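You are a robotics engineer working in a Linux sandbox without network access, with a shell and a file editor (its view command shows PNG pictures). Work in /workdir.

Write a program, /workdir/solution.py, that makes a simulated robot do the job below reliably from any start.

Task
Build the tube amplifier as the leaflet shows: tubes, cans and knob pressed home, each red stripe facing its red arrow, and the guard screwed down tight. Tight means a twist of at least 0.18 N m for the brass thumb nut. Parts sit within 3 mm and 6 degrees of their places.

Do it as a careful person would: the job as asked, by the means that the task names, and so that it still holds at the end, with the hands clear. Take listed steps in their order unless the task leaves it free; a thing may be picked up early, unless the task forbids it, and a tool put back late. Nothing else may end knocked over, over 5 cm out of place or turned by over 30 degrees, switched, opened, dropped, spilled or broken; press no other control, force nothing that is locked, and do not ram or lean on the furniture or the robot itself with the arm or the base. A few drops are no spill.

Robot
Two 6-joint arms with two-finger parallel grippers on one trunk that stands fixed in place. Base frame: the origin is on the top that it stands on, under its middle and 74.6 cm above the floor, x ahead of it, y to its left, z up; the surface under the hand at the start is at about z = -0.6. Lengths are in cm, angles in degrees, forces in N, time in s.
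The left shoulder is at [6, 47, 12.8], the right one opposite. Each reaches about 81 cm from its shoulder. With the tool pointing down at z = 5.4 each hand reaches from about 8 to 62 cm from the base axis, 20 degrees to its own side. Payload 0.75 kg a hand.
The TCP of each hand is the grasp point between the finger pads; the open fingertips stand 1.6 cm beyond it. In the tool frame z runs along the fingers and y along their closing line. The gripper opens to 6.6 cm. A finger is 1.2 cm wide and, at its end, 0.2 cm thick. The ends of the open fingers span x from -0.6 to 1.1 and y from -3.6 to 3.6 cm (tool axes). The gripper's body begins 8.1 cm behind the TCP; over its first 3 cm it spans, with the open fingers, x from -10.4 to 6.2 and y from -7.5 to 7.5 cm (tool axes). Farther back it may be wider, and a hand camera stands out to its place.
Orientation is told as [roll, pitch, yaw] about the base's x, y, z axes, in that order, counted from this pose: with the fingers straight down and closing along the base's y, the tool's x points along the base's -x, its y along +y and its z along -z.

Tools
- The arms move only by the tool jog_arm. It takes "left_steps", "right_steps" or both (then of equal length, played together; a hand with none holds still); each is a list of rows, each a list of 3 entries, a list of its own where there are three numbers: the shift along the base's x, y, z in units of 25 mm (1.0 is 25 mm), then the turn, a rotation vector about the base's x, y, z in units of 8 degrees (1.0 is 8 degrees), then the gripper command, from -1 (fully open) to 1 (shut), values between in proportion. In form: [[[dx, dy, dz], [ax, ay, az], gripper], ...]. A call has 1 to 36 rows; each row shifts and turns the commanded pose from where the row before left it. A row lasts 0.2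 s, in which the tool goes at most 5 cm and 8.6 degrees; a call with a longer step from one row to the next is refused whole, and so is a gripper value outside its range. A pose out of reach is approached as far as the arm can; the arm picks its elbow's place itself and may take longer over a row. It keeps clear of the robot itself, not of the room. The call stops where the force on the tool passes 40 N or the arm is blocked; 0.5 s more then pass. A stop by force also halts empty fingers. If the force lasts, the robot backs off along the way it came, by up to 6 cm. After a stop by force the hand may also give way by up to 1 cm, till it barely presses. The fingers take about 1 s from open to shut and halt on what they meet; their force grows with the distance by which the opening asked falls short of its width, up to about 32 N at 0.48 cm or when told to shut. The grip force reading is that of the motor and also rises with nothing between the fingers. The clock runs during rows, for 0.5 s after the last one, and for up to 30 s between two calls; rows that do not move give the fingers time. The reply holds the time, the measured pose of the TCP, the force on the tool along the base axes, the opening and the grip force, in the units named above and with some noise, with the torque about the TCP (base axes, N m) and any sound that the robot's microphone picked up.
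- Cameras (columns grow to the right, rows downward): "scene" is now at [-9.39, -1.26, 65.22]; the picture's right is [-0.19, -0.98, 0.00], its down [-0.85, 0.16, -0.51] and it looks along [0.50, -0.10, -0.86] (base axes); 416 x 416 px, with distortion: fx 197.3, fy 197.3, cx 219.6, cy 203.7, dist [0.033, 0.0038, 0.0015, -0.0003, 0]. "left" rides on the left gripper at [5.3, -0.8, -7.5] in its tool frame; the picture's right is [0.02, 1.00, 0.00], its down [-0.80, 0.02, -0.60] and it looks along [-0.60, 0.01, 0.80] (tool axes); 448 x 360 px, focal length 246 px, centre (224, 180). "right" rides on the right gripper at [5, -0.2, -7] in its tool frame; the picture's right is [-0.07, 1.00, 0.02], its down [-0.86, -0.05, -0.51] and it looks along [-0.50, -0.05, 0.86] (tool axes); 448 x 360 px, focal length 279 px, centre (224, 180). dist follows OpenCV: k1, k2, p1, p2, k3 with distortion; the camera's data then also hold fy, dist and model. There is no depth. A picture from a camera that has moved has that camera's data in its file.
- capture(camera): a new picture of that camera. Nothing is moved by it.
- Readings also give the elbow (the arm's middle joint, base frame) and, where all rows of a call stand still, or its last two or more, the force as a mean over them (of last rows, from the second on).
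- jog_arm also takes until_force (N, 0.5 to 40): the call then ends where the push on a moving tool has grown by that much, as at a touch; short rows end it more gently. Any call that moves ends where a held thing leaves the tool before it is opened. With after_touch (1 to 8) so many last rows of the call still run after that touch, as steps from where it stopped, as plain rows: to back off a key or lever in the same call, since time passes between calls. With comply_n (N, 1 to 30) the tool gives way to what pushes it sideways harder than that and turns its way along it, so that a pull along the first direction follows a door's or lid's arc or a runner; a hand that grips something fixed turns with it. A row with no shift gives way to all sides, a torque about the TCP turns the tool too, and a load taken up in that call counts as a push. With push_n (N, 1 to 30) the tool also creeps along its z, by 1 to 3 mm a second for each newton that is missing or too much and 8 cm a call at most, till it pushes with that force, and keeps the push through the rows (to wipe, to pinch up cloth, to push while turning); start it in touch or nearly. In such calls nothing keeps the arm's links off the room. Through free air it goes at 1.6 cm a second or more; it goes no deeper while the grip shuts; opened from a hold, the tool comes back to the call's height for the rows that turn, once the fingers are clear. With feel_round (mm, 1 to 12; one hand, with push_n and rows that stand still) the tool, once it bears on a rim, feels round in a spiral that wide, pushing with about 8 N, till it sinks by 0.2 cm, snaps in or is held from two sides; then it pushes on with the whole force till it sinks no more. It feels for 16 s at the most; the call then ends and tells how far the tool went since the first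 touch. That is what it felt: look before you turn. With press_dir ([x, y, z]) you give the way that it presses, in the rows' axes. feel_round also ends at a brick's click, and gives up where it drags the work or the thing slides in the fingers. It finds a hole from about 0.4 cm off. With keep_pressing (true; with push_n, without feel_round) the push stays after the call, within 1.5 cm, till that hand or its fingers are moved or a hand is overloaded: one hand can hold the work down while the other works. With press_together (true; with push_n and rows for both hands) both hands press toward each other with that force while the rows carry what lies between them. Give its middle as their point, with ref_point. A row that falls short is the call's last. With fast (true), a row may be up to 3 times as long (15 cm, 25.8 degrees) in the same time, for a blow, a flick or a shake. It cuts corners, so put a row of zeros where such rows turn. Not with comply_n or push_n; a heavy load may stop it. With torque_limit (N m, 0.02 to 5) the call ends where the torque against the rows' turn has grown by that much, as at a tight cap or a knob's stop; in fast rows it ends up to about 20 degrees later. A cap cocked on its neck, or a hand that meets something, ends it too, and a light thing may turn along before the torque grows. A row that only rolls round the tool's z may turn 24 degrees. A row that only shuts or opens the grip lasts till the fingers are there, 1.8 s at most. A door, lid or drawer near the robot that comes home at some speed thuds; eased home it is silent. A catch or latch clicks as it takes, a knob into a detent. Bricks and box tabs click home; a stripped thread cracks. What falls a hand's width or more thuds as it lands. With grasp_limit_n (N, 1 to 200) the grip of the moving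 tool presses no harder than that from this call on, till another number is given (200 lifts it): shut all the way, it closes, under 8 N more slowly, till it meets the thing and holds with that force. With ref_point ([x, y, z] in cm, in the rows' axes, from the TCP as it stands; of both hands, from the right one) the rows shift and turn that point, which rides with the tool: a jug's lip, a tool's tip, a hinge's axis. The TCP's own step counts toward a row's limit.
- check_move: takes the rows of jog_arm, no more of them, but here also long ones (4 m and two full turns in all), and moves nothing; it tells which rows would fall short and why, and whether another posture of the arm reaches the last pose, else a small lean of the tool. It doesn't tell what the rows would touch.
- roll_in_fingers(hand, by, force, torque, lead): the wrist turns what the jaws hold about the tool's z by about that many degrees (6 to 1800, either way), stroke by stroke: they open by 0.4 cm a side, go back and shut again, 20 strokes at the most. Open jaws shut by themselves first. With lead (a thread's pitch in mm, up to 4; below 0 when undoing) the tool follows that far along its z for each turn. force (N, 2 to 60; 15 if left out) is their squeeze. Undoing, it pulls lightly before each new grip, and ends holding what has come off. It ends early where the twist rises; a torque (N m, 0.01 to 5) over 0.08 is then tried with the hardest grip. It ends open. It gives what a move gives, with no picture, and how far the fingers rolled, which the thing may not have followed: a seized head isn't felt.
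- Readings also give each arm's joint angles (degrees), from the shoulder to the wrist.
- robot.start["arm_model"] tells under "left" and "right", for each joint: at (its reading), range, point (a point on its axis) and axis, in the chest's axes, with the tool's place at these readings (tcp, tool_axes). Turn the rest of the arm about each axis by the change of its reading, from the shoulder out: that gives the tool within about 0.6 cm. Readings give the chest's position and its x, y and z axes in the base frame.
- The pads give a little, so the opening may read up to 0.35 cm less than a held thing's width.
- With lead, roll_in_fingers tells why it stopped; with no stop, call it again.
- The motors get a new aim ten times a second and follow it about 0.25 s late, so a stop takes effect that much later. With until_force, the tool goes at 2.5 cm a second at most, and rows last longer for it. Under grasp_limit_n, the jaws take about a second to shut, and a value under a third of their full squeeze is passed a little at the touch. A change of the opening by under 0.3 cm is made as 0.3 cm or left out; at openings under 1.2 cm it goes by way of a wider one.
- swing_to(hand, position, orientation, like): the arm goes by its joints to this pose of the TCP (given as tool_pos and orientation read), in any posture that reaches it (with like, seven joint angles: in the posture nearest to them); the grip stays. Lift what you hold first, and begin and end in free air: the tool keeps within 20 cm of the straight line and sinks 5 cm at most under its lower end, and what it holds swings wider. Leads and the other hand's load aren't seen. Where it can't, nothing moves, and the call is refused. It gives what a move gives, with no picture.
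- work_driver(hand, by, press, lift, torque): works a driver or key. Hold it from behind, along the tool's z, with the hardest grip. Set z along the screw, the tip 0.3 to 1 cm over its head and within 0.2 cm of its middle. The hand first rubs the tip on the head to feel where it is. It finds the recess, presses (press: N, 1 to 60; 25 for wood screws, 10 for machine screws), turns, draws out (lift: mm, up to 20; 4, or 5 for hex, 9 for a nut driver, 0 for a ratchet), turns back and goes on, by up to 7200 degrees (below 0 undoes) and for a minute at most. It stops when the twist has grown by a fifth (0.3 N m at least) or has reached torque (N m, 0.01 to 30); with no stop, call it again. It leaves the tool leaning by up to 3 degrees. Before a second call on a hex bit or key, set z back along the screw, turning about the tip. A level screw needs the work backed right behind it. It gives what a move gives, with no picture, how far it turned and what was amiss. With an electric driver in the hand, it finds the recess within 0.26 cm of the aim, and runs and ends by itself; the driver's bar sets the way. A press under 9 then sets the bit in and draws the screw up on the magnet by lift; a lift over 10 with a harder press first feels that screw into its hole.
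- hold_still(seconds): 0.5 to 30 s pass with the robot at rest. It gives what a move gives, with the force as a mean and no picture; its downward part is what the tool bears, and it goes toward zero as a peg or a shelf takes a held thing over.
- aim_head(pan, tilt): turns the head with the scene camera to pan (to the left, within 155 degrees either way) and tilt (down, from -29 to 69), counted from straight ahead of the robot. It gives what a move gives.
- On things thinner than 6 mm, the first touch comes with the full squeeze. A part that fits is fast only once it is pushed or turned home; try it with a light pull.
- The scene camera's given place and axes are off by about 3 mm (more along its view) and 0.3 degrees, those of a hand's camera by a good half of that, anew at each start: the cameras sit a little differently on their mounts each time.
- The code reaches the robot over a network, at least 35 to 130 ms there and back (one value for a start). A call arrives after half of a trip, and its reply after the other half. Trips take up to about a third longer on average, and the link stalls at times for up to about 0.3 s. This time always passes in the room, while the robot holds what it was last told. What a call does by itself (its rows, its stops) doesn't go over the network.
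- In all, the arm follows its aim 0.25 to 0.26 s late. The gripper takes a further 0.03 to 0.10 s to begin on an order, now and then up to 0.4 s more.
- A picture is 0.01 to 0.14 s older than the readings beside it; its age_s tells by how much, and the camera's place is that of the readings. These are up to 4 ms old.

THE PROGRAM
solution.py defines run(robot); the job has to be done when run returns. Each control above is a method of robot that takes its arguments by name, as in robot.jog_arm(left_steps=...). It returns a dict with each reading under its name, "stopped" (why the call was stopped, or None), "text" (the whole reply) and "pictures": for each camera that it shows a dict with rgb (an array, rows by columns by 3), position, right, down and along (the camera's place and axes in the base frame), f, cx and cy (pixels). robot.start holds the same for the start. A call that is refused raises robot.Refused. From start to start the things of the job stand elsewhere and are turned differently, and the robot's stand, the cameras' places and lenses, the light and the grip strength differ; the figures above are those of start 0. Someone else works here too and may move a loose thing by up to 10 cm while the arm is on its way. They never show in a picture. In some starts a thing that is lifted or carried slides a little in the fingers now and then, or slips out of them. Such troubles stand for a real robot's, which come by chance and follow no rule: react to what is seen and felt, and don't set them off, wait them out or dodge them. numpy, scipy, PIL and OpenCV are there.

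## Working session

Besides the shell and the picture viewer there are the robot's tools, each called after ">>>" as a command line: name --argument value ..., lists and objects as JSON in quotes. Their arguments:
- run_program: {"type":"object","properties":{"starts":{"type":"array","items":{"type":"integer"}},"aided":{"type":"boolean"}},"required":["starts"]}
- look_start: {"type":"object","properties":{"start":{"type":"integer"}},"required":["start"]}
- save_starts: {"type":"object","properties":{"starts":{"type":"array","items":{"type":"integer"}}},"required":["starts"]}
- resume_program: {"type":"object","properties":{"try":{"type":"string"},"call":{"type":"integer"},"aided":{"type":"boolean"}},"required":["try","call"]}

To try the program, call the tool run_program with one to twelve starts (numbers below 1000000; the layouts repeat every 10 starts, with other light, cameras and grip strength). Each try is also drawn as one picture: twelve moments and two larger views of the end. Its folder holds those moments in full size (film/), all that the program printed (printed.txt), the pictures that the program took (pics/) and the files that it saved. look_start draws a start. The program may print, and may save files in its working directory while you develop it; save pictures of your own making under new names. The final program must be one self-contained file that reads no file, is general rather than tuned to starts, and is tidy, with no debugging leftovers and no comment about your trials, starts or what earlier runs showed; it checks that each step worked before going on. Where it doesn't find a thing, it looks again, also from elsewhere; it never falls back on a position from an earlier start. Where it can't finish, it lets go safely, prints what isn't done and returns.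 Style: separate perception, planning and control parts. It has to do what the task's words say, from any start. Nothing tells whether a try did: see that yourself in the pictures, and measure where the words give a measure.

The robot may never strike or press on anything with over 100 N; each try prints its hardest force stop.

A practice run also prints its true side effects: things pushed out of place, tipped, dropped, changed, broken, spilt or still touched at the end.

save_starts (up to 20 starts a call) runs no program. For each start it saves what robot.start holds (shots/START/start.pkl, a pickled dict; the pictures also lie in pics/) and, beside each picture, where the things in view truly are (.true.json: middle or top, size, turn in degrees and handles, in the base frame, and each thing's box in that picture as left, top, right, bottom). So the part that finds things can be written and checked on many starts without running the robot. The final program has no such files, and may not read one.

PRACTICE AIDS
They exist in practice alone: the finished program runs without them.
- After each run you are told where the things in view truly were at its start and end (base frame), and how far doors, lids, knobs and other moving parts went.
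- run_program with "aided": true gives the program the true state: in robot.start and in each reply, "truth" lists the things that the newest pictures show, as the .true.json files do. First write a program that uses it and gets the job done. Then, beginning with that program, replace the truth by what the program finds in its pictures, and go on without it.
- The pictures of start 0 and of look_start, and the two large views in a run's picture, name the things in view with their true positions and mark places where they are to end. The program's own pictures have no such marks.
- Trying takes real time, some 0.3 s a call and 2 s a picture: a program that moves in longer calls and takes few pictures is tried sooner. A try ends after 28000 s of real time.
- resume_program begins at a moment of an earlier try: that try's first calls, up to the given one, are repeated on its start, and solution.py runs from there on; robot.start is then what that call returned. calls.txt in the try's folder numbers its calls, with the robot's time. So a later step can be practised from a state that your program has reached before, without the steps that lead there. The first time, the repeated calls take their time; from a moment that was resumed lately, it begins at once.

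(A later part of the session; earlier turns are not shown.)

```bash
cd /workdir && ls && wc -l src/*.py && cat build.sh && cat src/00_head.py src/10_geometry.py src/24_kit.py src/25_seats.py
```

```text
build.sh
dev
pics
runs
shots
solution.py
src
start0
truth.txt
    23 src/00_head.py
   188 src/10_geometry.py
   140 src/20_shapes.py
    48 src/22_robot.py
   270 src/24_kit.py
    23 src/25_seats.py
    84 src/26_world.py
   186 src/30_vision.py
   248 src/32_finding.py
    71 src/35_calibration.py
    78 src/50_routes.py
   304 src/52_grasps.py
   249 src/60_control.py
    37 src/62_rig.py
   240 src/70_lookout.py
   182 src/80_handling.py
   177 src/85_fitting.py
    82 src/90_assembly.py
  2630 total
#!/bin/sh
cd /workdir
python3 - "$@" <<'PY'
import sys, glob
parts=[open(f).read().strip('\n') for f in sorted(glob.glob('src/*.py'))+sys.argv[1:]]
open('solution.py','w').write('\n\n\n'.join(parts)+'\n')
open('dev/lib.py','w').write('\n\n\n'.join(parts[:len(glob.glob('src/*.py'))])+'\n')
compile(open('solution.py').read(),'solution.py','exec')
PY
"""Builds the tube amplifier: cans, large tubes, small tubes, knob, pillars, guard, thumb nuts.

Lengths are in cm, angles in degrees, forces in N. A pose is a 4 x 4 matrix.
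"""
import itertools
from collections import namedtuple
from dataclasses import dataclass, field
from functools import lru_cache

import cv2
import numpy as np
from scipy.optimize import least_squares
from scipy.sparse.csgraph import dijkstra
from scipy.spatial.distance import cdist
from scipy.spatial.transform import Rotation


class Setback(Exception):
    """A step did not work out. `part` is one that may no longer be where it was thought to be."""

    def __init__(self, reason, part=None):
        super().__init__(reason)
        self.part = part
# ======================================================================================
# Geometry and kinematics
# ======================================================================================

X, Y, Z = np.eye(3)
HANDS = ("left", "right")


def norm(v):
    return np.linalg.norm(v, axis=-1)


def unit(v):
    v = np.asarray(v, float)
    return v / np.maximum(norm(v), 1e-9)[..., None]


def dot(a, b):
    return (a * b).sum(-1)


def wrap(degrees):
    return (degrees + 180.0) % 360.0 - 180.0


def heading(v):
    return np.degrees(np.arctan2(v[..., 1], v[..., 0]))


def angle_between(a, b):
    return np.degrees(np.arccos(np.clip(dot(unit(a), unit(b)), -1, 1)))


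def shift(x=0.0, y=0.0, z=0.0):
    """Pure translations; the arguments broadcast."""
    offset = np.stack(np.broadcast_arrays(x, y, z), -1)
    out = np.tile(np.eye(4), offset.shape[:-1] + (1, 1))
    out[..., :3, 3] = offset
    return out


def shift_by(offset):
    return shift(*np.moveaxis(np.asarray(offset, float), -1, 0))


def turn(axis, degrees):
    """Pure rotations about the axis named "x", "y" or "z"."""
    angle = np.radians(np.asarray(degrees, float))
    i, j = {"x": (1, 2), "y": (2, 0), "z": (0, 1)}[axis]
    out = np.tile(np.eye(4), angle.shape + (1, 1))
    out[..., i, i] = out[..., j, j] = np.cos(angle)
    out[..., j, i] = np.sin(angle)
    out[..., i, j] = -np.sin(angle)
    return out


def twist(step):
    """The pose made of a shift (first three numbers) and a rotation vector (last three)."""
    step = np.asarray(step, float)
    out = shift_by(step[..., :3])
    out[..., :3, :3] = Rotation.from_rotvec(step[..., 3:], degrees=True).as_matrix()
    return out


def untwist(pose):
    spin = Rotation.from_matrix(pose[..., :3, :3]).as_rotvec(degrees=True)
    return np.concatenate([pose[..., :3, 3], spin], -1)


def inverse(pose):
    out = np.array(pose)
    out[..., :3, :3] = np.swapaxes(pose[..., :3, :3], -1, -2)
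    out[..., :3, 3:] = -out[..., :3, :3] @ pose[..., :3, 3:]
    return out


def sized(pose, scale):
    """A pose within a thing that is this many times its nominal size."""
    out = np.array(pose)
    out[..., :3, 3] *= scale
    return out


def apply(pose, points):
    """Points (n, 3) or one point, carried by one pose or by a stack of poses."""
    points = np.asarray(points, float)
    if points.ndim == 1:
        return pose[..., :3, :3] @ points + pose[..., :3, 3]
    return points @ np.swapaxes(pose[..., :3, :3], -1, -2) + pose[..., None, :3, 3]


def origin(pose):
    return pose[..., :3, 3]


def axis_of(pose):
    return pose[..., :3, 2]


def frame(point, z_axis, x_hint):
    """The pose at a point with this z axis and its x axis nearest to the hint."""
    z_axis = unit(z_axis)
    y_axis = unit(np.cross(z_axis, x_hint))
    out = shift_by(point)
    out[:3, :3] = np.column_stack([np.cross(y_axis, z_axis), y_axis, z_axis])
    return out


def grid(*ranges):
    """All combinations of the given values, as one flat array for each range."""
    return [values.ravel() for values in np.meshgrid(*ranges, indexing="ij")]


class Kinematics:
    """One arm. Joint angles are true ones; the motors read them with an offset."""

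    UPPER_ARM = (5.955, 30.0)
    FOREARM = 30.0
    HAND = 19.97
    LOW = np.array([-170.0, -98.0, 19.0, -170.0, 12.0, -171.0])
    HIGH = np.array([170.0, 67.0, 172.0, 170.0, 119.0, 171.0])
    # link, mass in kg, centre of mass in the link's frame
    MASSES = ((1, 0.79, (2, 0, 20.6)), (2, 0.32, (0, 0, 10.5)), (3, 0.41, (0, 0, -4.9)),
              (4, 0.115, (0, 0, 4.7)), (5, 0.6, (-1.0, 0, -9.0)))

    def __init__(self, hand, start):
        self.side = 1.0 if hand == "right" else -1.0
        self.shoulder = np.array(start["arm_model"][hand]["point"][1]) + [0, 0, 12.8]
        self.offset = np.zeros(6)
        self.foot = shift_by(self.shoulder)

    def links(self, q):
        """Poses of turret, upper arm, forearm, forearm's end, wrist and tool."""
        q = np.moveaxis(np.asarray(q, float), -1, 0)
        turret = self.foot @ turn("z", self.side * q[0])
        upper = turret @ turn("y", q[1])
        fore = upper @ shift(self.UPPER_ARM[0], 0, self.UPPER_ARM[1]) @ turn("y", q[2])
        end = fore @ shift(z=self.FOREARM) @ turn("z", self.side * q[3])
        wrist = end @ turn("y", q[4])
        tool = wrist @ shift(z=self.HAND) @ turn("z", self.side * q[5])
        return turret, upper, fore, end, wrist, tool

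    def tool(self, q):
        return self.links(q)[5]

    def joints(self, tool):
        """Joint angles for tool poses; NaN where the wrist is out of reach."""
        tool = inverse(self.foot) @ tool
        reach = origin(tool) - self.HAND * axis_of(tool)
        swing, radius = heading(reach), norm(reach[..., :2])
        upper, kink = np.hypot(*self.UPPER_ARM), np.arctan2(*self.UPPER_ARM)
        cosine = (dot(reach, reach) - upper ** 2 - self.FOREARM ** 2) / (2 * upper * self.FOREARM)
        bend = np.arccos(np.where(np.abs(cosine) <= 1, cosine, np.nan))
        lean = np.arctan2(radius, reach[..., 2]) - np.arctan2(
            self.FOREARM * np.sin(bend), upper + self.FOREARM * np.cos(bend))
        rest = turn("y", -np.degrees(lean + bend)) @ turn("z", -swing) @ tool
        return np.stack([
            self.side * swing, np.degrees(lean - kink), np.degrees(bend + kink),
            self.side * heading(rest[..., :3, 2]),
            np.degrees(np.arccos(np.clip(rest[..., 2, 2], -1, 1))),
            self.side * np.degrees(np.arctan2(rest[..., 2, 1], -rest[..., 2, 0]))], -1)

    def slack(self, q):
        """Degrees left to the nearest joint limit; negative where out of reach."""
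        motors = q - self.offset
        return np.nan_to_num(np.minimum(motors - self.LOW, self.HIGH - motors).min(-1), nan=-99.0)

    def jacobian(self, q, point=None):
        """Shift of a point on the tool (cm) and turn of the tool (rad) for a radian of each joint."""
        links = self.links(q)
        point = origin(links[5]) if point is None else point
        axes = np.array([link[:3, 1] if j in (1, 2, 4) else self.side * link[:3, 2]
                         for j, link in enumerate(links)])
        levers = point - np.array([origin(link) for link in links])
        return np.vstack([np.cross(axes, levers).T, axes.T])

    def weight_torques(self, q):
        """What the arm's own weight puts on each joint, in N m."""
        links = self.links(q)
        torques = np.zeros(np.shape(q))
        for carrier, mass, centre in self.MASSES:
            place = apply(links[carrier], centre)
            for j in range(1, carrier + 1):
                axis = links[j][..., :3, 1] if j in (1, 2, 4) else self.side * axis_of(links[j])
                lever = place - origin(links[j])
                torques[..., j] += 0.0981 * mass * (lever[..., 0] * axis[..., 1]
                                                    - lever[..., 1] * axis[..., 0])
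        return torques
# ======================================================================================
# Models: the kit at its nominal size
# ======================================================================================

def patch(xs, ys, z, rgb):
    """Rows of x, y, z and the colour expected there."""
    return np.array([[x, y, z, *rgb] for x in xs for y in ys], float)


def outline(half_x, half_y, centre, colour, spacing):
    """The edges of a level rectangle."""
    return join([line_edge(centre + out * a - along * (b - 0.3), centre + out * a + along * (b - 0.3), out, colour,
                           max(int(2 * b / spacing), 6))
                 for out, along, a, b in ((X, Y, half_x, half_y), (-X, Y, half_x, half_y),
                                          (Y, X, half_y, half_x), (-Y, X, half_y, half_x))])


FELT_RGB = (85, 100, 70)
GLASS = Finish([0.18, 0.18, 0.18, -0.7], 16, (90, 95, 87), (190, 194, 187))
PORCELAIN = Finish([0.45, 0.45, 0.45, -1.0], 14, (135, 133, 130), (255, 255, 255))
STEEL = Finish(BRIGHT, 13, (100, 100, 100), (255, 255, 255))
CHROME = Finish(ANY_COLOUR, 40, (30, 30, 30), (255, 255, 255))
GETTER = Finish(ANY_COLOUR, 200, (0, 0, 0), (255, 255, 255))
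BAKELITE = Finish([-0.3, -0.3, -0.3, -0.6], 11, (8, 8, 8), (78, 75, 71))
GREY_PAINT = Finish([0, 0, 0, -1.4], 7, (45, 45, 44), (115, 114, 114))
BLUE_PAINT = Finish([-0.45, -0.3, 0.7, 0], 22, (30, 45, 85), (56, 88, 165), (130, 150, 205))
RED_PAINT = Finish([0.7, -0.6, -0.2, 0], 22, (75, 22, 20), (180, 35, 30), (220, 95, 85))
BRASS = Finish([0.55, 0.2, -0.7, 0], 16, (50, 38, 12), (120, 85, 25), (190, 140, 50))
GLOSSY_BRASS = Finish([0.6, 0.4, -0.15, 0], 24, (135, 105, 35), (195, 165, 60), (190, 190, 110), (195, 195, 185),
                      (255, 255, 250))


class Chassis:
    """The origin is the middle of the top plate; x runs from V1 to V4, y from knob to transformer."""

    HEIGHT = 5.03
    ROW = -0.5
    SOCKET_TOP, SOCKET_SEAT = 0.93, 0.85
    ROD_X, ROD_TOP, ROD_RADIUS = 10.8, 12.0, 0.3
    LARGE_X, SMALL_X = 2.8, 7.2
    CAN_X, CAN_Y = 8.5, 5.2
    KNOB_Y, KNOB_SEAT, SHAFT_TOP = -6.0, 0.3, 1.4
    GREY_SPOTS = patch(np.linspace(-3, 3, 7), [4.5, 5.2, 6.0], 6.3, ())
    PATCHES = np.concatenate([
        patch(np.linspace(-10.5, 10.5, 8), [-7.5, -4.5], 0, (215, 205, 170)),
        patch([-10.6, -6.0, 6.0, 10.6], [2.2, 7.6], 0, (215, 205, 170)),
        patch([-2.7, -0.9, 0.9, 2.7], [3.5, 5.2, 6.9], 5.5, (70, 70, 70)),
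        patch([-CAN_X, CAN_X], [CAN_Y], 0.7, (70, 70, 70)),
        patch([-12.5, 12.5], np.linspace(-7.5, 7.5, 5), 0, (85, 60, 45)),
        patch(np.linspace(-10, 10, 6), [-12, 12], -2.5, FELT_RGB)])

    def edges(self, eye):
        edges = []
        for side in (-1, 1):
            edges.append(line_edge([side * 11.47, -8, -0.1], [side * 11.47, 8, -0.1], side * X, -BRIGHT, 24))
            rim = line_edge([-11, side * 8.49, -0.12], [11, side * 8.49, -0.12], side * Y, -BRIGHT, 32)
            edges.append(choose(rim, facing(rim, eye) < -0.02))
            for x, outer, inner in ((self.LARGE_X, 1.69, 0.99), (self.SMALL_X, 1.19, 0.69)):
                edges.append(circle_edge([side * x, self.ROW, self.SOCKET_TOP], outer, [0, 0, -1, 0], 20))
                edges.append(hole_edges([side * x, self.ROW, 0.86], inner, 0.09, BRIGHT, 20, eye))
            for height, sense in ((0.9, -1), (0.0, 1)):
                ring = circle_edge([side * self.CAN_X, self.CAN_Y, height], 1.33, BRIGHT, 28)
                edges.append(choose(ring, sense * facing(ring, eye) > 0))
            x, green = side * self.LARGE_X, [0, 1, 0, 0]
            edges += [line_edge([x + lean * 0.06, -2.36, 0], [x + lean * 0.28, -2.96, 0], [lean, 0.4, 0], green, 3)
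                      for lean in (-1, 1)]
            edges.append(line_edge([x - 0.2, -3.1, 0], [x + 0.2, -3.1, 0], -Y, green, 3))
        return join(edges)

    def body(self):
        return box([-12.9, -8.7, -self.HEIGHT], [12.9, 8.7, 0])

    def transformer(self):
        return [box([-3.7, 2.7, 0], [3.7, 7.7, 5.9]), box([-4.1, 4.0, 0], [4.1, 6.4, 6.4])]

    def rods(self):
        return [post(side * self.ROD_X, self.ROW, self.ROD_RADIUS, 0, self.ROD_TOP) for side in (-1, 1)]

    def screens(self):
        return self.transformer() + self.rods()

    def solids(self):
        sockets = [post(side * x, y, radius, 0, self.SOCKET_TOP) for side in (-1, 1) for x, y, radius in (
            (self.LARGE_X, self.ROW, 1.7), (self.SMALL_X, self.ROW, 1.2), (self.CAN_X, self.CAN_Y, 1.35))]
        shaft = post(0, self.KNOB_Y, 0.3, 0, self.SHAFT_TOP)
        return [self.body(), shaft] + sockets + self.transformer() + self.rods()


class Board:
    """The origin is the middle of the felt; x runs from the rack to the guard's sleepers."""

    THICKNESS = 1.0
    RACK = np.array([-28.0, -6.5, 1.5])
    # x and y from the rack's middle, radius
    HOLES = ((-7, 4.5, 1.0), (0, 4.5, 1.0), (7, 4.5, 0.75), (-7, -4.5, 0.7), (0, -4.5, 0.7), (7, -4.5, 0.75))
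    PATCHES = np.concatenate([
        patch(RACK[0] + np.linspace(-9.5, 9.5, 6), RACK[1] + np.array([-6.5, -2, 2, 6.5]), RACK[2], (225, 195, 130)),
        patch(RACK[0] + np.linspace(-9.5, 9.5, 6), [4, 12], 0, FELT_RGB),
        patch([-15.5], [-14, -10, -6, -2], 0, FELT_RGB),
        patch([20, 26, 32, 39], [-5, 5, 14.5], 0, FELT_RGB),
        patch([-10, -4, 2, 8], [-14.5], 0, FELT_RGB)])

    def edges(self, eye):
        rack = outline(10.52, 7.52, self.RACK, -BRIGHT, 0.7)
        holes = [circle_edge(self.RACK + [x, y, 0], radius, BRIGHT, 16) for x, y, radius in self.HOLES]
        return join([choose(rack, facing(rack, eye) < 0), outline(40.6, 16.1, np.zeros(3), BRIGHT, 1.5), *holes])

    def screens(self):
        return [box(self.RACK - [10.2, 7.2, 1.5], self.RACK + [10.2, 7.2, -0.3])]

    def levels(self):
        """Table, felt, rack and sleepers: what things may lie on."""
        return [box([-150, -150, -20], [150, 150, -self.THICKNESS]), box([-41, -16.5, -1], [41, 16.5, 0]),
                box(self.RACK - [10.5, 7.5, 1.5], self.RACK + [10.5, 7.5, 0]),
                *(box([x - 0.5, -14.1, 0], [x + 0.5, -8.1, 1.4]) for x in (21.0, 31.0))]

    def leaflet(self):
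        return box([-80, 0, -2], [80, 30, 31]).moved(shift(y=19) @ turn("x", -20))

    def solids(self):
        return self.levels() + [post(x, 9, 0.3, 0, 2) for x in (22.0, 29.5)] + [self.leaflet()]


class Spindle:
    """A part that is round about its z axis, with the origin in the face on which it is seated.

    `profile` lists height, radius, and the finish of the surface from the entry before up to
    there (None for a mirror). `plainness` is how well a clear picture of it scores, and `doubt` the
    share of that which other things reach too. `rests` weighs lying, standing and standing on its
    head. `wires` is the height at which copper shows through glass.
    """

    def __init__(self, name, profile, plainness, rests, pins=None, wires=None, bore=None, keyed=False):
        self.name, self.profile, self.keyed = name, profile, keyed
        self.plainness, self.doubt, self.rests = plainness, 0.13 if wires else 0.3, rests
        self.pins, self.wires, self.bore = pins, wires, bore
        self.length = max(z for z, _, _ in profile)
        self.radius = max(r for _, r, _ in profile)
        self.bottom = -pins.length if pins else 0.0
        self.squat = self.length < 2 * self.radius
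        self.slender = not self.squat

    def bands(self):
        return [(z0, r0, z1, r1, finish) for (z0, r0, _), (z1, r1, finish) in zip(self.profile, self.profile[1:])]

    def radius_at(self, height):
        return max(r0 for z0, r0, z1, _, _ in self.bands() if z0 <= height <= z1)

    def symmetries(self):
        rolls = turn("z", np.arange(0, 360, 15))
        reversible = self.bore and self.bore.depth == self.length
        return np.concatenate([rolls, shift(z=self.length) @ turn("x", 180) @ rolls]) if reversible else rolls

    def leads(self):
        """The points that first meet the seat."""
        return np.array([self.bottom * Z])

    def balls(self):
        return np.array([[0, 0, z, 1.15 * self.radius] for z in np.linspace(
            self.bottom + 0.6 * self.radius, self.length - 0.6 * self.radius, int(self.length / self.radius))])

    def edges(self, eye):
        edges, faces = [], []
        bearing, distance = heading(eye), max(norm(eye[:2]), 1e-6)
        around = turn("z", bearing + np.arange(7.5, 360, 15))[:, :3, 0]
        for z0, r0, z1, r1, finish in self.bands():
            radial, axial = unit([z1 - z0, r0 - r1])
            faces.append((radial * around + axial * Z, finish))
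            cosine = (radial * r0 + axial * (z0 - eye[2])) / max(radial * distance, 1e-6)
            if finish and abs(cosine) < 1 and z1 - z0 > 0.25:
                for out in turn("z", bearing + np.degrees(np.arccos(cosine)) * np.array([-1, 1]))[:, :3, 0]:
                    count = int(np.ceil((z1 - z0) * distance / norm(eye) / 0.3))
                    edges.append(line_edge(r0 * out + z0 * Z, r1 * out + z1 * Z, out, -finish.contrast, count))
        for (z, r, _), (below, lower), (above, upper) in zip(self.profile[1:], faces, faces[1:]):
            points = r * around + z * Z
            first, second = (dot(unit(eye - points), normals) > 0.1 for normals in (below, above))
            rims = [(first & ~second, below + above, lower and lower.contrast),
                    (second & ~first, below + above, upper and upper.contrast)]
            if lower is not upper:
                change = (upper.contrast if upper else 0) - (lower.contrast if lower else 0)
                rims.append((first & second, np.cross(np.cross(Z, around), below + above), change))
            edges += [choose(Edges(points, np.cross(Z, around), outward, np.tile(-colour, (len(points), 1))), shown)
                      for shown, outward, colour in rims if colour is not None]
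        return join(edges)

    def skin(self, eye):
        """For each band that shows, its finish, points that face the eye, and how much it counts."""
        around = turn("z", heading(eye) + np.arange(0, 360, 30))[:, :3, 0]
        patches = []
        for z0, r0, z1, r1, finish in self.bands():
            width = np.hypot(z1 - z0, r1 - r0)
            shares = (np.arange(np.ceil(width / 0.9))[:, None, None] + 0.5) / np.ceil(width / 0.9)
            points = (r0 + shares * (r1 - r0)) * around + (z0 + shares * (z1 - z0)) * Z
            shown = dot(unit(eye - points), (z1 - z0) * around + (r0 - r1) * Z) > 0.4 * width
            if finish not in (None, GETTER) and shown.any():
                patches.append((finish, points[shown], np.sqrt(shown.mean() * width * (r0 + r1))))
        return patches

    def screens(self):
        return [post(0, 0, min(r0, r1) - 0.22, z0 + 0.2, z1 - 0.2) for z0, r0, z1, r1, _ in self.bands() if z1 - z0 > 1]

    def solids(self):
        pins = [post(0, 0, self.pins.radius, self.bottom, 0)] if self.pins else []
        return [post(0, 0, self.radius, 0, self.length)] + pins

    def attitudes(self):
        """For each way of resting on level ground, its weight and its poses about the origin."""
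        lying = turn("z", np.arange(0, 360, 15)) @ shift(-self.length / 2, 0, self.radius) @ turn("y", 90)
        ways = lying, shift(z=[-self.bottom]), shift(z=self.length) @ turn("y", [180])
        return [(chance, poses) for chance, poses in zip(self.rests, ways) if chance]


class Guard:
    """The bar over the tubes. The origin is the middle of its lower face; x runs along it."""

    name, plainness, doubt = "guard", 0.7, 0.4
    pins = wires = keyed = squat = slender = None
    HALF_LENGTH, HALF_WIDTH, THICKNESS = 12.2, 2.0, 0.5
    HOLES = [(side * x, radius) for side in (-1, 1)
             for x, radius in ((Chassis.LARGE_X, 0.78), (Chassis.SMALL_X, 0.78), (Chassis.ROD_X, 0.37))]

    def symmetries(self):
        turns = turn("z", [0, 180])
        return np.concatenate([turns, shift(z=self.THICKNESS) @ turn("x", 180) @ turns])

    def leads(self):
        return np.outer([-1, 1], Chassis.ROD_X * X)

    def balls(self):
        return patch(np.linspace(-11.4, 11.4, 16), [-1.2, 1.2], self.THICKNESS / 2, [1.0])

    def edges(self, eye):
        top, bottom = (outline(self.HALF_LENGTH, self.HALF_WIDTH, z * Z, ANY_COLOUR, 0.5) for z in (self.THICKNESS, 0))
        holes = [circle_edge([x, 0, self.THICKNESS], radius, ANY_COLOUR, 12) for x, radius in self.HOLES]
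        return join([choose(top, facing(top, eye) < 0.05), choose(bottom, facing(bottom, eye) >= 0.05), *holes])

    def skin(self, eye):
        xs = [x for x, _ in self.HOLES]
        return [(GREY_PAINT, patch(xs, [-1.4, 1.4], self.THICKNESS, ()), 1.0),
                (BAKELITE, patch([x for x, radius in self.HOLES if radius > 0.5], [0], self.THICKNESS, ()), 0.8)]

    def screens(self):
        return []

    def solids(self):
        return [box([-self.HALF_LENGTH, -self.HALF_WIDTH, 0], [self.HALF_LENGTH, self.HALF_WIDTH, self.THICKNESS])]

    def attitudes(self):
        return [(1.0, shift(z=1.0) @ turn("z", np.arange(0, 360, 5)) @ shift(Chassis.LARGE_X))]


Pins = namedtuple("Pins", "length radius")
Bore = namedtuple("Bore", "depth radius")
STRIPE = np.array([[1.64, 0, z] for z in (0.5, 0.8, 1.1, 1.4, 1.7)])     # along the rib on a large tube's base

CHASSIS, BOARD, GUARD = Chassis(), Board(), Guard()
CAN = Spindle("can", [(0, 0, None), (0, 1.25, BLUE_PAINT), (4.8, 1.25, BLUE_PAINT), (4.9, 1.1, BLUE_PAINT),
                      (4.9, 0, STEEL)], 0.55, (1, 0.9, 0.6), pins=Pins(0.8, 0.65))
LARGE_TUBE = Spindle("large tube", [(0, 0, None), (0, 1.55, None), (2.0, 1.55, BAKELITE), (2.0, 1.47, GLASS),
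                                    (6.9, 1.47, GLASS), (7.5, 1.08, GLASS), (7.8, 0.55, GETTER), (7.9, 0, GETTER)],
                     0.3, (1, 0.8, 0), pins=Pins(0.8, 0.9), wires=2.6, keyed=True)
SMALL_TUBE = Spindle("small tube", [(0, 0, None), (0, 1.07, None), (0.3, 1.05, PORCELAIN), (4.4, 1.03, GLASS),
                                    (4.95, 0.78, GLASS), (5.33, 0.4, GETTER), (5.5, 0, GETTER)],
                     0.42, (1, 0.7, 0), pins=Pins(0.8, 0.62), wires=0.85)
KNOB = Spindle("knob", [(0, 0, None), (0, 1.5, BAKELITE), (1.65, 1.5, BAKELITE), (1.8, 1.38, None), (1.8, 1.05, None),
                        (1.8, 0, STEEL)], 0.65, (0.6, 1, 0.6), bore=Bore(1.2, 0.35))
PILLAR = Spindle("pillar", [(0, 0, None), (0, 0.4, BAKELITE), (0, 0.72, STEEL), (10.4, 0.72, CHROME), (10.4, 0.4, STEEL),
                            (10.4, 0, BAKELITE)], 0.6, (0.7, 1, 0), bore=Bore(10.4, 0.38))
NUT = Spindle("thumb nut", [(0, 0, None), (0, 0.35, BAKELITE), (0, 1.3, GLOSSY_BRASS), (1.6, 1.3, BRASS),
                            (1.6, 0, GLOSSY_BRASS)], 0.6, (0.7, 1, 0.8), bore=Bore(1.2, 0.35))
# pose: where the part ends, in the chassis's frame; entry: how far above that it first meets the
# chassis; play: how far it is then sure to go in without force; fastening: "press", "rest" or "screw"
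Seat = namedtuple("Seat", "name kind pose entry play fastening")


def seat_pair(names, kind, x, y, z, *fit):
    return [Seat(f"{kind.name} {name}", kind, shift(side * x, y, z) @ turn("z", -90), *fit)
            for name, side in zip(names, (-1, 1))]


def leaflet_seats(c=CHASSIS):
    """The seats in the leaflet's order. A large tube's x axis, its stripe, points at the arrow."""
    ends, guard_top = ("by V1", "by V4"), PILLAR.length + GUARD.THICKNESS
    return [*seat_pair(("C1", "C2"), CAN, c.CAN_X, c.CAN_Y, c.SOCKET_SEAT, CAN.pins.length, 0.4, "press"),
            *seat_pair(("V2", "V3"), LARGE_TUBE, c.LARGE_X, c.ROW, c.SOCKET_SEAT, LARGE_TUBE.pins.length, 0.45, "press"),
            *seat_pair(("V1", "V4"), SMALL_TUBE, c.SMALL_X, c.ROW, c.SOCKET_SEAT, SMALL_TUBE.pins.length, 0.45, "press"),
            Seat("knob", KNOB, shift(0, c.KNOB_Y, c.KNOB_SEAT), c.SHAFT_TOP - c.KNOB_SEAT, 0.7, "press"),
            *seat_pair(ends, PILLAR, c.ROD_X, c.ROW, 0, c.ROD_TOP, 1.3, "rest"),
            Seat("guard", GUARD, shift(0, c.ROW, PILLAR.length), c.ROD_TOP - PILLAR.length, 1.4, "rest"),
            *seat_pair(ends, NUT, c.ROD_X, c.ROW, guard_top, c.ROD_TOP - guard_top, 0.4, "screw")]


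SEATS = leaflet_seats()
```

```bash
cd /workdir && cat src/60_control.py src/62_rig.py
```

```text
# ======================================================================================
# Control: moving the soft arms accurately
# ======================================================================================

class Arm:
    """Drives one arm along joint paths, making up for the sag and the friction of its joints."""

    STIFFNESS = np.radians([43.0, 265.0, 227.0, 10.6, 37.0, 10.4])     # N m for a degree
    FRICTION = np.array([0.13, 0.50, 0.37, 0.07, 0.16, 0.11])          # degrees
    FRICTION_BY_LOAD = np.array([0.0, 0.075, 0.0, 0.25, 0.2, 0.0])     # degrees for a N m
    SAG = np.array([0.0, 0.26, 0.25, 0.0, 0.04, 0.0])
    SAG_BY_LOAD = np.array([0.0, 0.184, 0.0, 0.52, 0.39, 0.0])
    DRAG = 4.0                                                         # N by which the shoulder's friction is in doubt
    LEEWAY = np.array([0.08, 0.0, 0.08, 0.2, 0.2, 0.3])                # degrees
    SHOULDER, ROLL = np.eye(6)[[1, 5]]

    def __init__(self, robot, hand):
        self.robot, self.hand = robot, hand
        self.kinematics = Kinematics(hand, robot.start)
        self.load = self.grip = None     # the part in the fingers, and the tool's pose in its frame
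        self.snapped = False             # something has been heard to snap in
        self.read(robot.start)
        picture = robot.start["pictures"].get(hand) or robot.capture(camera=hand)["pictures"][hand]
        self.colour_gains = np.ones(3)
        self.given_mount = inverse(self.kinematics.tool(self.motors)) @ camera_pose(picture)
        self.mount = self.given_mount
        self.sense = np.zeros(6)         # the way in which each joint last moved
        self.course = self.q             # the joint angles last aimed at
        self.strain = None               # while the tool bears on something: how far the aim lies beyond them
        self.asked_opening = self.opening
        self.at_rest = True

    def read(self, reply):
        """Takes the motor angles that best agree with the rounded readings of joints and tool."""
        motors = np.delete(np.array(reply[self.hand + "_joint angles"], float), 2)
        attitude = Rotation.from_euler("xyz", reply[self.hand + "_orientation"], degrees=True)
        tool = self.kinematics.tool(motors)
        spin = attitude * Rotation.from_matrix(np.diag([-1.0, 1.0, -1.0]) @ tool[:3, :3].T)
        weights = np.repeat([1 / 0.01, 1 / np.radians(0.03)], 3)
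        errors = np.r_[reply[self.hand + "_tool_pos"] - origin(tool), spin.as_rotvec()] * weights
        rows = np.radians(self.kinematics.jacobian(motors)) * weights[:, None]
        self.motors = motors + np.linalg.solve(rows.T @ rows + np.eye(6) / 0.03 ** 2, rows.T @ errors)
        self.opening = reply[self.hand + "_opening"]
        self.torque = np.array(reply[self.hand + "_ft_torque"])
        self.snapped |= "snap" in str(reply.get("heard"))
        self.reply = reply  #dev
        if self.load:
            self.load.pose = self.pose @ inverse(self.grip)
            if self.opening < 0.8:
                part, self.load = self.load, None
                raise Setback(f"the {part.kind.name} has slipped from the {self.hand} hand", part)

    def hold(self, part):
        """Notes that the part, at its present pose, rides with the tool."""
        self.load, self.grip = part, inverse(part.pose) @ self.pose

    @property
    def q(self):
        return self.motors + self.kinematics.offset

    @property
    def pose(self):
        return self.kinematics.tool(self.q)

    def camera(self, q):
        return self.kinematics.tool(q) @ self.mount

    def aim(self, q, sense):
        """The motor aim under which joints that move in this sense come to rest at q."""
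        load = self.kinematics.weight_torques(q)
        return (q - self.kinematics.offset - self.SAG - self.SAG_BY_LOAD * load
                + sense * (self.FRICTION + self.FRICTION_BY_LOAD * np.abs(load)))

    def rows(self, aims):
        poses = self.kinematics.tool(np.array(aims))
        shifts = np.diff(origin(poses), axis=0) / 2.5
        turns = untwist(poses[1:] @ inverse(poses[:-1]))[:, 3:] / 8.0
        grip = float(np.clip(1 - 2 * self.asked_opening / FULL_OPENING, -1, 1))
        return [[a.tolist(), b.tolist(), grip] for a, b in zip(shifts, turns)]

    def admits(self, tools):
        """Whether the robot would let the arm go through these tool poses."""
        stations = self.kinematics.joints(np.array(tools)) - self.kinematics.offset
        rows = self.rows([*np.linspace(self.motors, stations[0], 8), *stations[1:]])
        return "fall short" not in self.robot.check_move(**{self.hand + "_steps": rows})["text"]

    def send(self, aims, **options):
        """Jogs from the first aim through the others. Returns False if the robot cut the move short."""
        rows = []
        for step, spin, grip in self.rows(aims):
            pieces = int(max(norm(step) / 1.9, norm(spin) / 1.03)) + 1
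            rows += [[np.divide(step, pieces).tolist(), np.divide(spin, pieces).tolist(), grip]] * pieces
        for first in range(0, len(rows), 36):
            reply = self.robot.jog_arm(**{self.hand + "_steps": rows[first:first + 36]}, **options)
            stopped = reply["stopped"] or "out of reach" in reply["text"]
            if stopped:
                self.sense, self.strain = np.zeros(6), None
            self.read(reply)
            if stopped:
                return False
        return True

    def paced(self, knots, speed):
        """One set of joint angles for each row, easing in and out, at `speed` cm a row at most."""
        dense = np.concatenate([np.linspace(a, b, 24, endpoint=False) for a, b in zip(knots, knots[1:])]
                               + [knots[-1:]])
        poses = self.kinematics.tool(dense)
        steps = untwist(inverse(poses[:-1]) @ poses[1:])
        lengths = np.maximum.reduce([norm(steps[:, :3]), norm(steps[:, 3:]) / 1.8,
                                     np.abs(np.diff(dense, axis=0)).max(1) / 2.2])
        way = np.r_[0, np.cumsum(lengths + 1e-9)]
        count = int(np.ceil(way[-1] / speed + (1.3 if way[-1] > speed / 2 else 0)))
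        shares = np.minimum.reduce([np.ones(count), 0.6 * np.arange(1, count + 1), 0.37 * np.arange(count, 0, -1)])
        stations = np.cumsum(shares) / shares.sum() * way[-1]
        return np.column_stack([np.interp(stations, way, angles) for angles in dense.T])

    def follow(self, waypoints, speed=3.5, rest=0, strain=None, **options):
        """Goes through joint waypoints, then stays for `rest` rows.

        A move with a strain is one in touch with something: the motors' aim ends so far beyond the
        last waypoint, and the next move starts from that aim.
        """
        start, former = (self.q, np.zeros(6)) if self.strain is None else (self.course, self.strain)
        path = np.array([start, *self.paced(np.array([start, *waypoints]), speed)])
        senses = [self.sense]
        for change in np.diff(path, axis=0):
            senses.append(np.where(np.abs(change) > 0.004, np.sign(change), senses[-1]))
        strains = np.linspace(former, np.zeros(6) if strain is None else strain, len(path))
        aims = list(self.aim(path, np.array(senses)) + strains)
        self.sense, self.course, self.strain, self.at_rest = senses[-1], path[-1], strain, rest >= 3
        return self.send(aims + aims[-1:] * rest, **options)

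    def glide(self, target, speed=1.0, rest=0):
        """Goes straight to a tool pose."""
        self.relax()
        step = untwist(inverse(self.pose) @ target)
        count = int(np.ceil(max(norm(step[:3]), norm(step[3:]) / 3) + 1e-6))
        path = self.kinematics.joints(self.pose @ twist(np.outer(np.arange(1, count + 1) / count, step)))
        if (self.kinematics.slack(path).min() < -3 or np.abs(np.diff([self.q, *path], axis=0)).max() > 40
                or not self.follow(path, speed, rest)):
            raise Setback(f"the {self.hand} arm could not go straight to its goal")

    def back_off(self):
        """Draws the tool back along its fingers, or lifts it where the joints do not allow that."""
        poses = self.pose @ shift(z=-np.arange(5.5, 2.9, -0.5))
        within = self.kinematics.slack(self.kinematics.joints(poses)) > -1
        if within.any():
            self.glide(poses[np.argmax(within)], speed=1.2)
        else:
            self.rise(3.5)

    def lifted(self, q, height):
        """The joint angles at which the shoulder alone has raised the tool by the height."""
        return q + self.SHOULDER * height / np.radians(self.kinematics.jacobian(q)[2, 1])

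    def above(self, tool, height):
        """The pose from which a dip by the height leads to a tool pose."""
        return self.kinematics.tool(self.lifted(self.kinematics.joints(tool), height))

    def rise(self, height):
        self.relax()
        self.follow([self.lifted(self.q, height)], 0.5, 2)

    def dip(self, travel, force, firm=False):
        """Lowers the tool by the shoulder alone, step by step, till it has gone so far, bears down with
        the force, or something snaps in. A firm dip holds the other joints against what pushes the tool
        aside. Returns whether the tool has met something; it then goes on bearing down."""
        self.relax()
        start, floor = self.q, origin(self.pose)[2] - travel
        give = -self.kinematics.jacobian(start)[2] / 100 / self.STIFFNESS     # degrees for a newton
        stride = (self.lifted(start, -0.25) - start)[1] / give[1]
        aimed, push, idle, stay = 0.0, 0.0, None, np.zeros(6)
        trace = []  #dev
        top = self.pose  #dev
        while origin(self.pose)[2] > floor + 0.1 and push < force and not self.snapped:
            step = min(stride + 0.3 * push, force - push + 1.0, 6.0)
            aimed += step
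            strain = (stay + give * (push + step / 2 * (push > 1))) * (1 - self.SHOULDER)
            if not self.follow([start + self.SHOULDER * give * aimed], 0.3, 2, strain):
                return True
            went = (self.q - start)[1] / give[1]
            if idle is None and went > 0.2 * stride:
                idle = np.clip(aimed - went, -self.DRAG, self.DRAG)
            push = max(aimed - went - (self.DRAG if idle is None else idle), 0.0)
            miss = start - self.q
            stay = np.clip(stay + 0.7 * firm * (miss - np.clip(miss, -self.LEEWAY, self.LEEWAY)), -2.5, 2.5)
            trace.append(f"{push:.0f}:{100 * origin(top - self.pose)[2]:.0f}/{100 * norm(origin(self.pose - self.kinematics.tool(start - self.SHOULDER * miss))[:2]):.0f}")  #dev
        log("    dip", *trace[-10:], "snap" * self.snapped, "i", idle and round(idle), np.round(self.reply[self.hand + "_force"]))  #dev
        return push >= force or self.snapped

    def rock(self, forces):
        """While the tool bears down, pushes it sideways with each of these forces in turn."""
        if self.strain is not None:
            gives = self.kinematics.jacobian(self.q)[:3] / 100 / self.STIFFNESS
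            aims = self.aim(self.course, self.sense) + self.strain + np.pad(forces, ((1, 1), (0, 0))) @ gives
            self.send([aim for a, b in zip(aims, aims[1:]) for aim in np.linspace(a, b, 4)])

    def roll(self, angle, speed=4.4, **options):
        """Turns the last joint alone by an angle, clockwise as seen along the fingers. Returns False if
        the robot cut the turn short."""
        start, strain = (self.q, np.zeros(6)) if self.strain is None else (self.course, self.strain)
        return self.follow([start + self.ROLL * self.kinematics.side * angle], speed, 2, strain, **options)

    def twist(self):
        """What the last joint's turns have built up since the arm was last relaxed, in N m."""
        return 0.0 if self.strain is None else self.kinematics.side * (self.course - self.q)[5] * self.STIFFNESS[5]

    def relax(self):
        """Takes the aim back to where the tool is, so that it presses no more."""
        if self.strain is not None:
            aims = np.linspace(self.aim(self.course, self.sense) + self.strain, self.aim(self.q, 0), 4)
            self.sense, self.strain = np.zeros(6), None
            self.send([*aims, aims[-1]])

    def settle(self, target, point=np.zeros(3), tolerance=0.05, tries=6):
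        """Creeps till a point of the tool is within the tolerance of where the target pose has it."""
        for _ in range(tries):
            miss = apply(target, point) - apply(self.pose, point)
            lean = untwist(target @ inverse(self.pose))[3:]
            if norm(miss * [1, 1, 0.3]) < tolerance and norm(lean) < 0.5 + 4 * tolerance:
                return
            self.follow([self.q + self.nudge(miss, lean, apply(self.pose, point))], rest=3)

    def nudge(self, miss, lean, point):
        """A small change of the joints that corrects the tool, reversing as few of them as it can."""
        jacobian = self.kinematics.jacobian(self.q, point)
        weights = np.array([1, 1, 0.3, 0.12, 0.12, 0.12])
        rows = np.vstack([np.radians(jacobian[:3]), jacobian[3:]]) * weights[:, None]
        wanted = np.r_[miss, lean] * weights
        options = []
        for moving in itertools.product((0.0, 1.0), repeat=6):
            used = rows * moving
            change = np.linalg.solve(used.T @ used + 1e-3 * np.eye(6), used.T @ wanted)
            doubt = moving * (0.02 + 0.15 * self.FRICTION * (change * self.sense <= 0))
            options.append((np.sum((used @ change - wanted) ** 2) + np.sum((rows * doubt) ** 2), change))
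        return min(options, key=lambda option: option[0])[1]

    def set_opening(self, opening, **options):
        self.asked_opening = opening
        self.at_rest = True
        return self.send([self.motors] * 3, **options)

    def look(self):
        """A picture from the hand's camera, with the arm at rest."""
        if not self.at_rest:
            self.read(self.robot.hold_still(seconds=0.6))
            self.at_rest = True
        picture = self.robot.capture(camera=self.hand)["pictures"][self.hand]
        return View(picture, self.camera(self.q), self.colour_gains)
class Rig:
    """Both arms, moved clear of the work and of each other."""

    def __init__(self, robot):
        self.robot = robot
        self.arms = {hand: Arm(robot, hand) for hand in HANDS}
        self.world = None
        self.unexplored = []

    def other(self, arm):
        return next(other for other in self.arms.values() if other is not arm)

    def holder(self):
        return next((arm for arm in self.arms.values() if arm.load), None)

    def space(self, arm):
        other = self.other(arm)
        solids = self.world.obstacles(arm.load) + self.unexplored + arm_solids(other.kinematics, other.q)
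        load = arm.load and carry(inverse(arm.grip), self.world.balls_of(arm.load))
        return Space(arm.kinematics, solids, max(arm.opening, arm.asked_opening), load)

    def travel(self, arm, goal):
        """Takes an arm to joint angles on a free way."""
        for _ in range(3):
            way = self.space(arm).route(arm.q, goal)
            if way is None:
                break
            if arm.follow(way, rest=3) and np.abs(arm.q - goal).max() < 3:
                return
        raise Setback(f"the {arm.hand} arm found no free way")

    def reach(self, arm, tool):
        self.travel(arm, arm.kinematics.joints(tool))

    def park(self, arm):
        if np.abs(arm.q - PARKED).max() > 3:
            self.travel(arm, PARKED)
```

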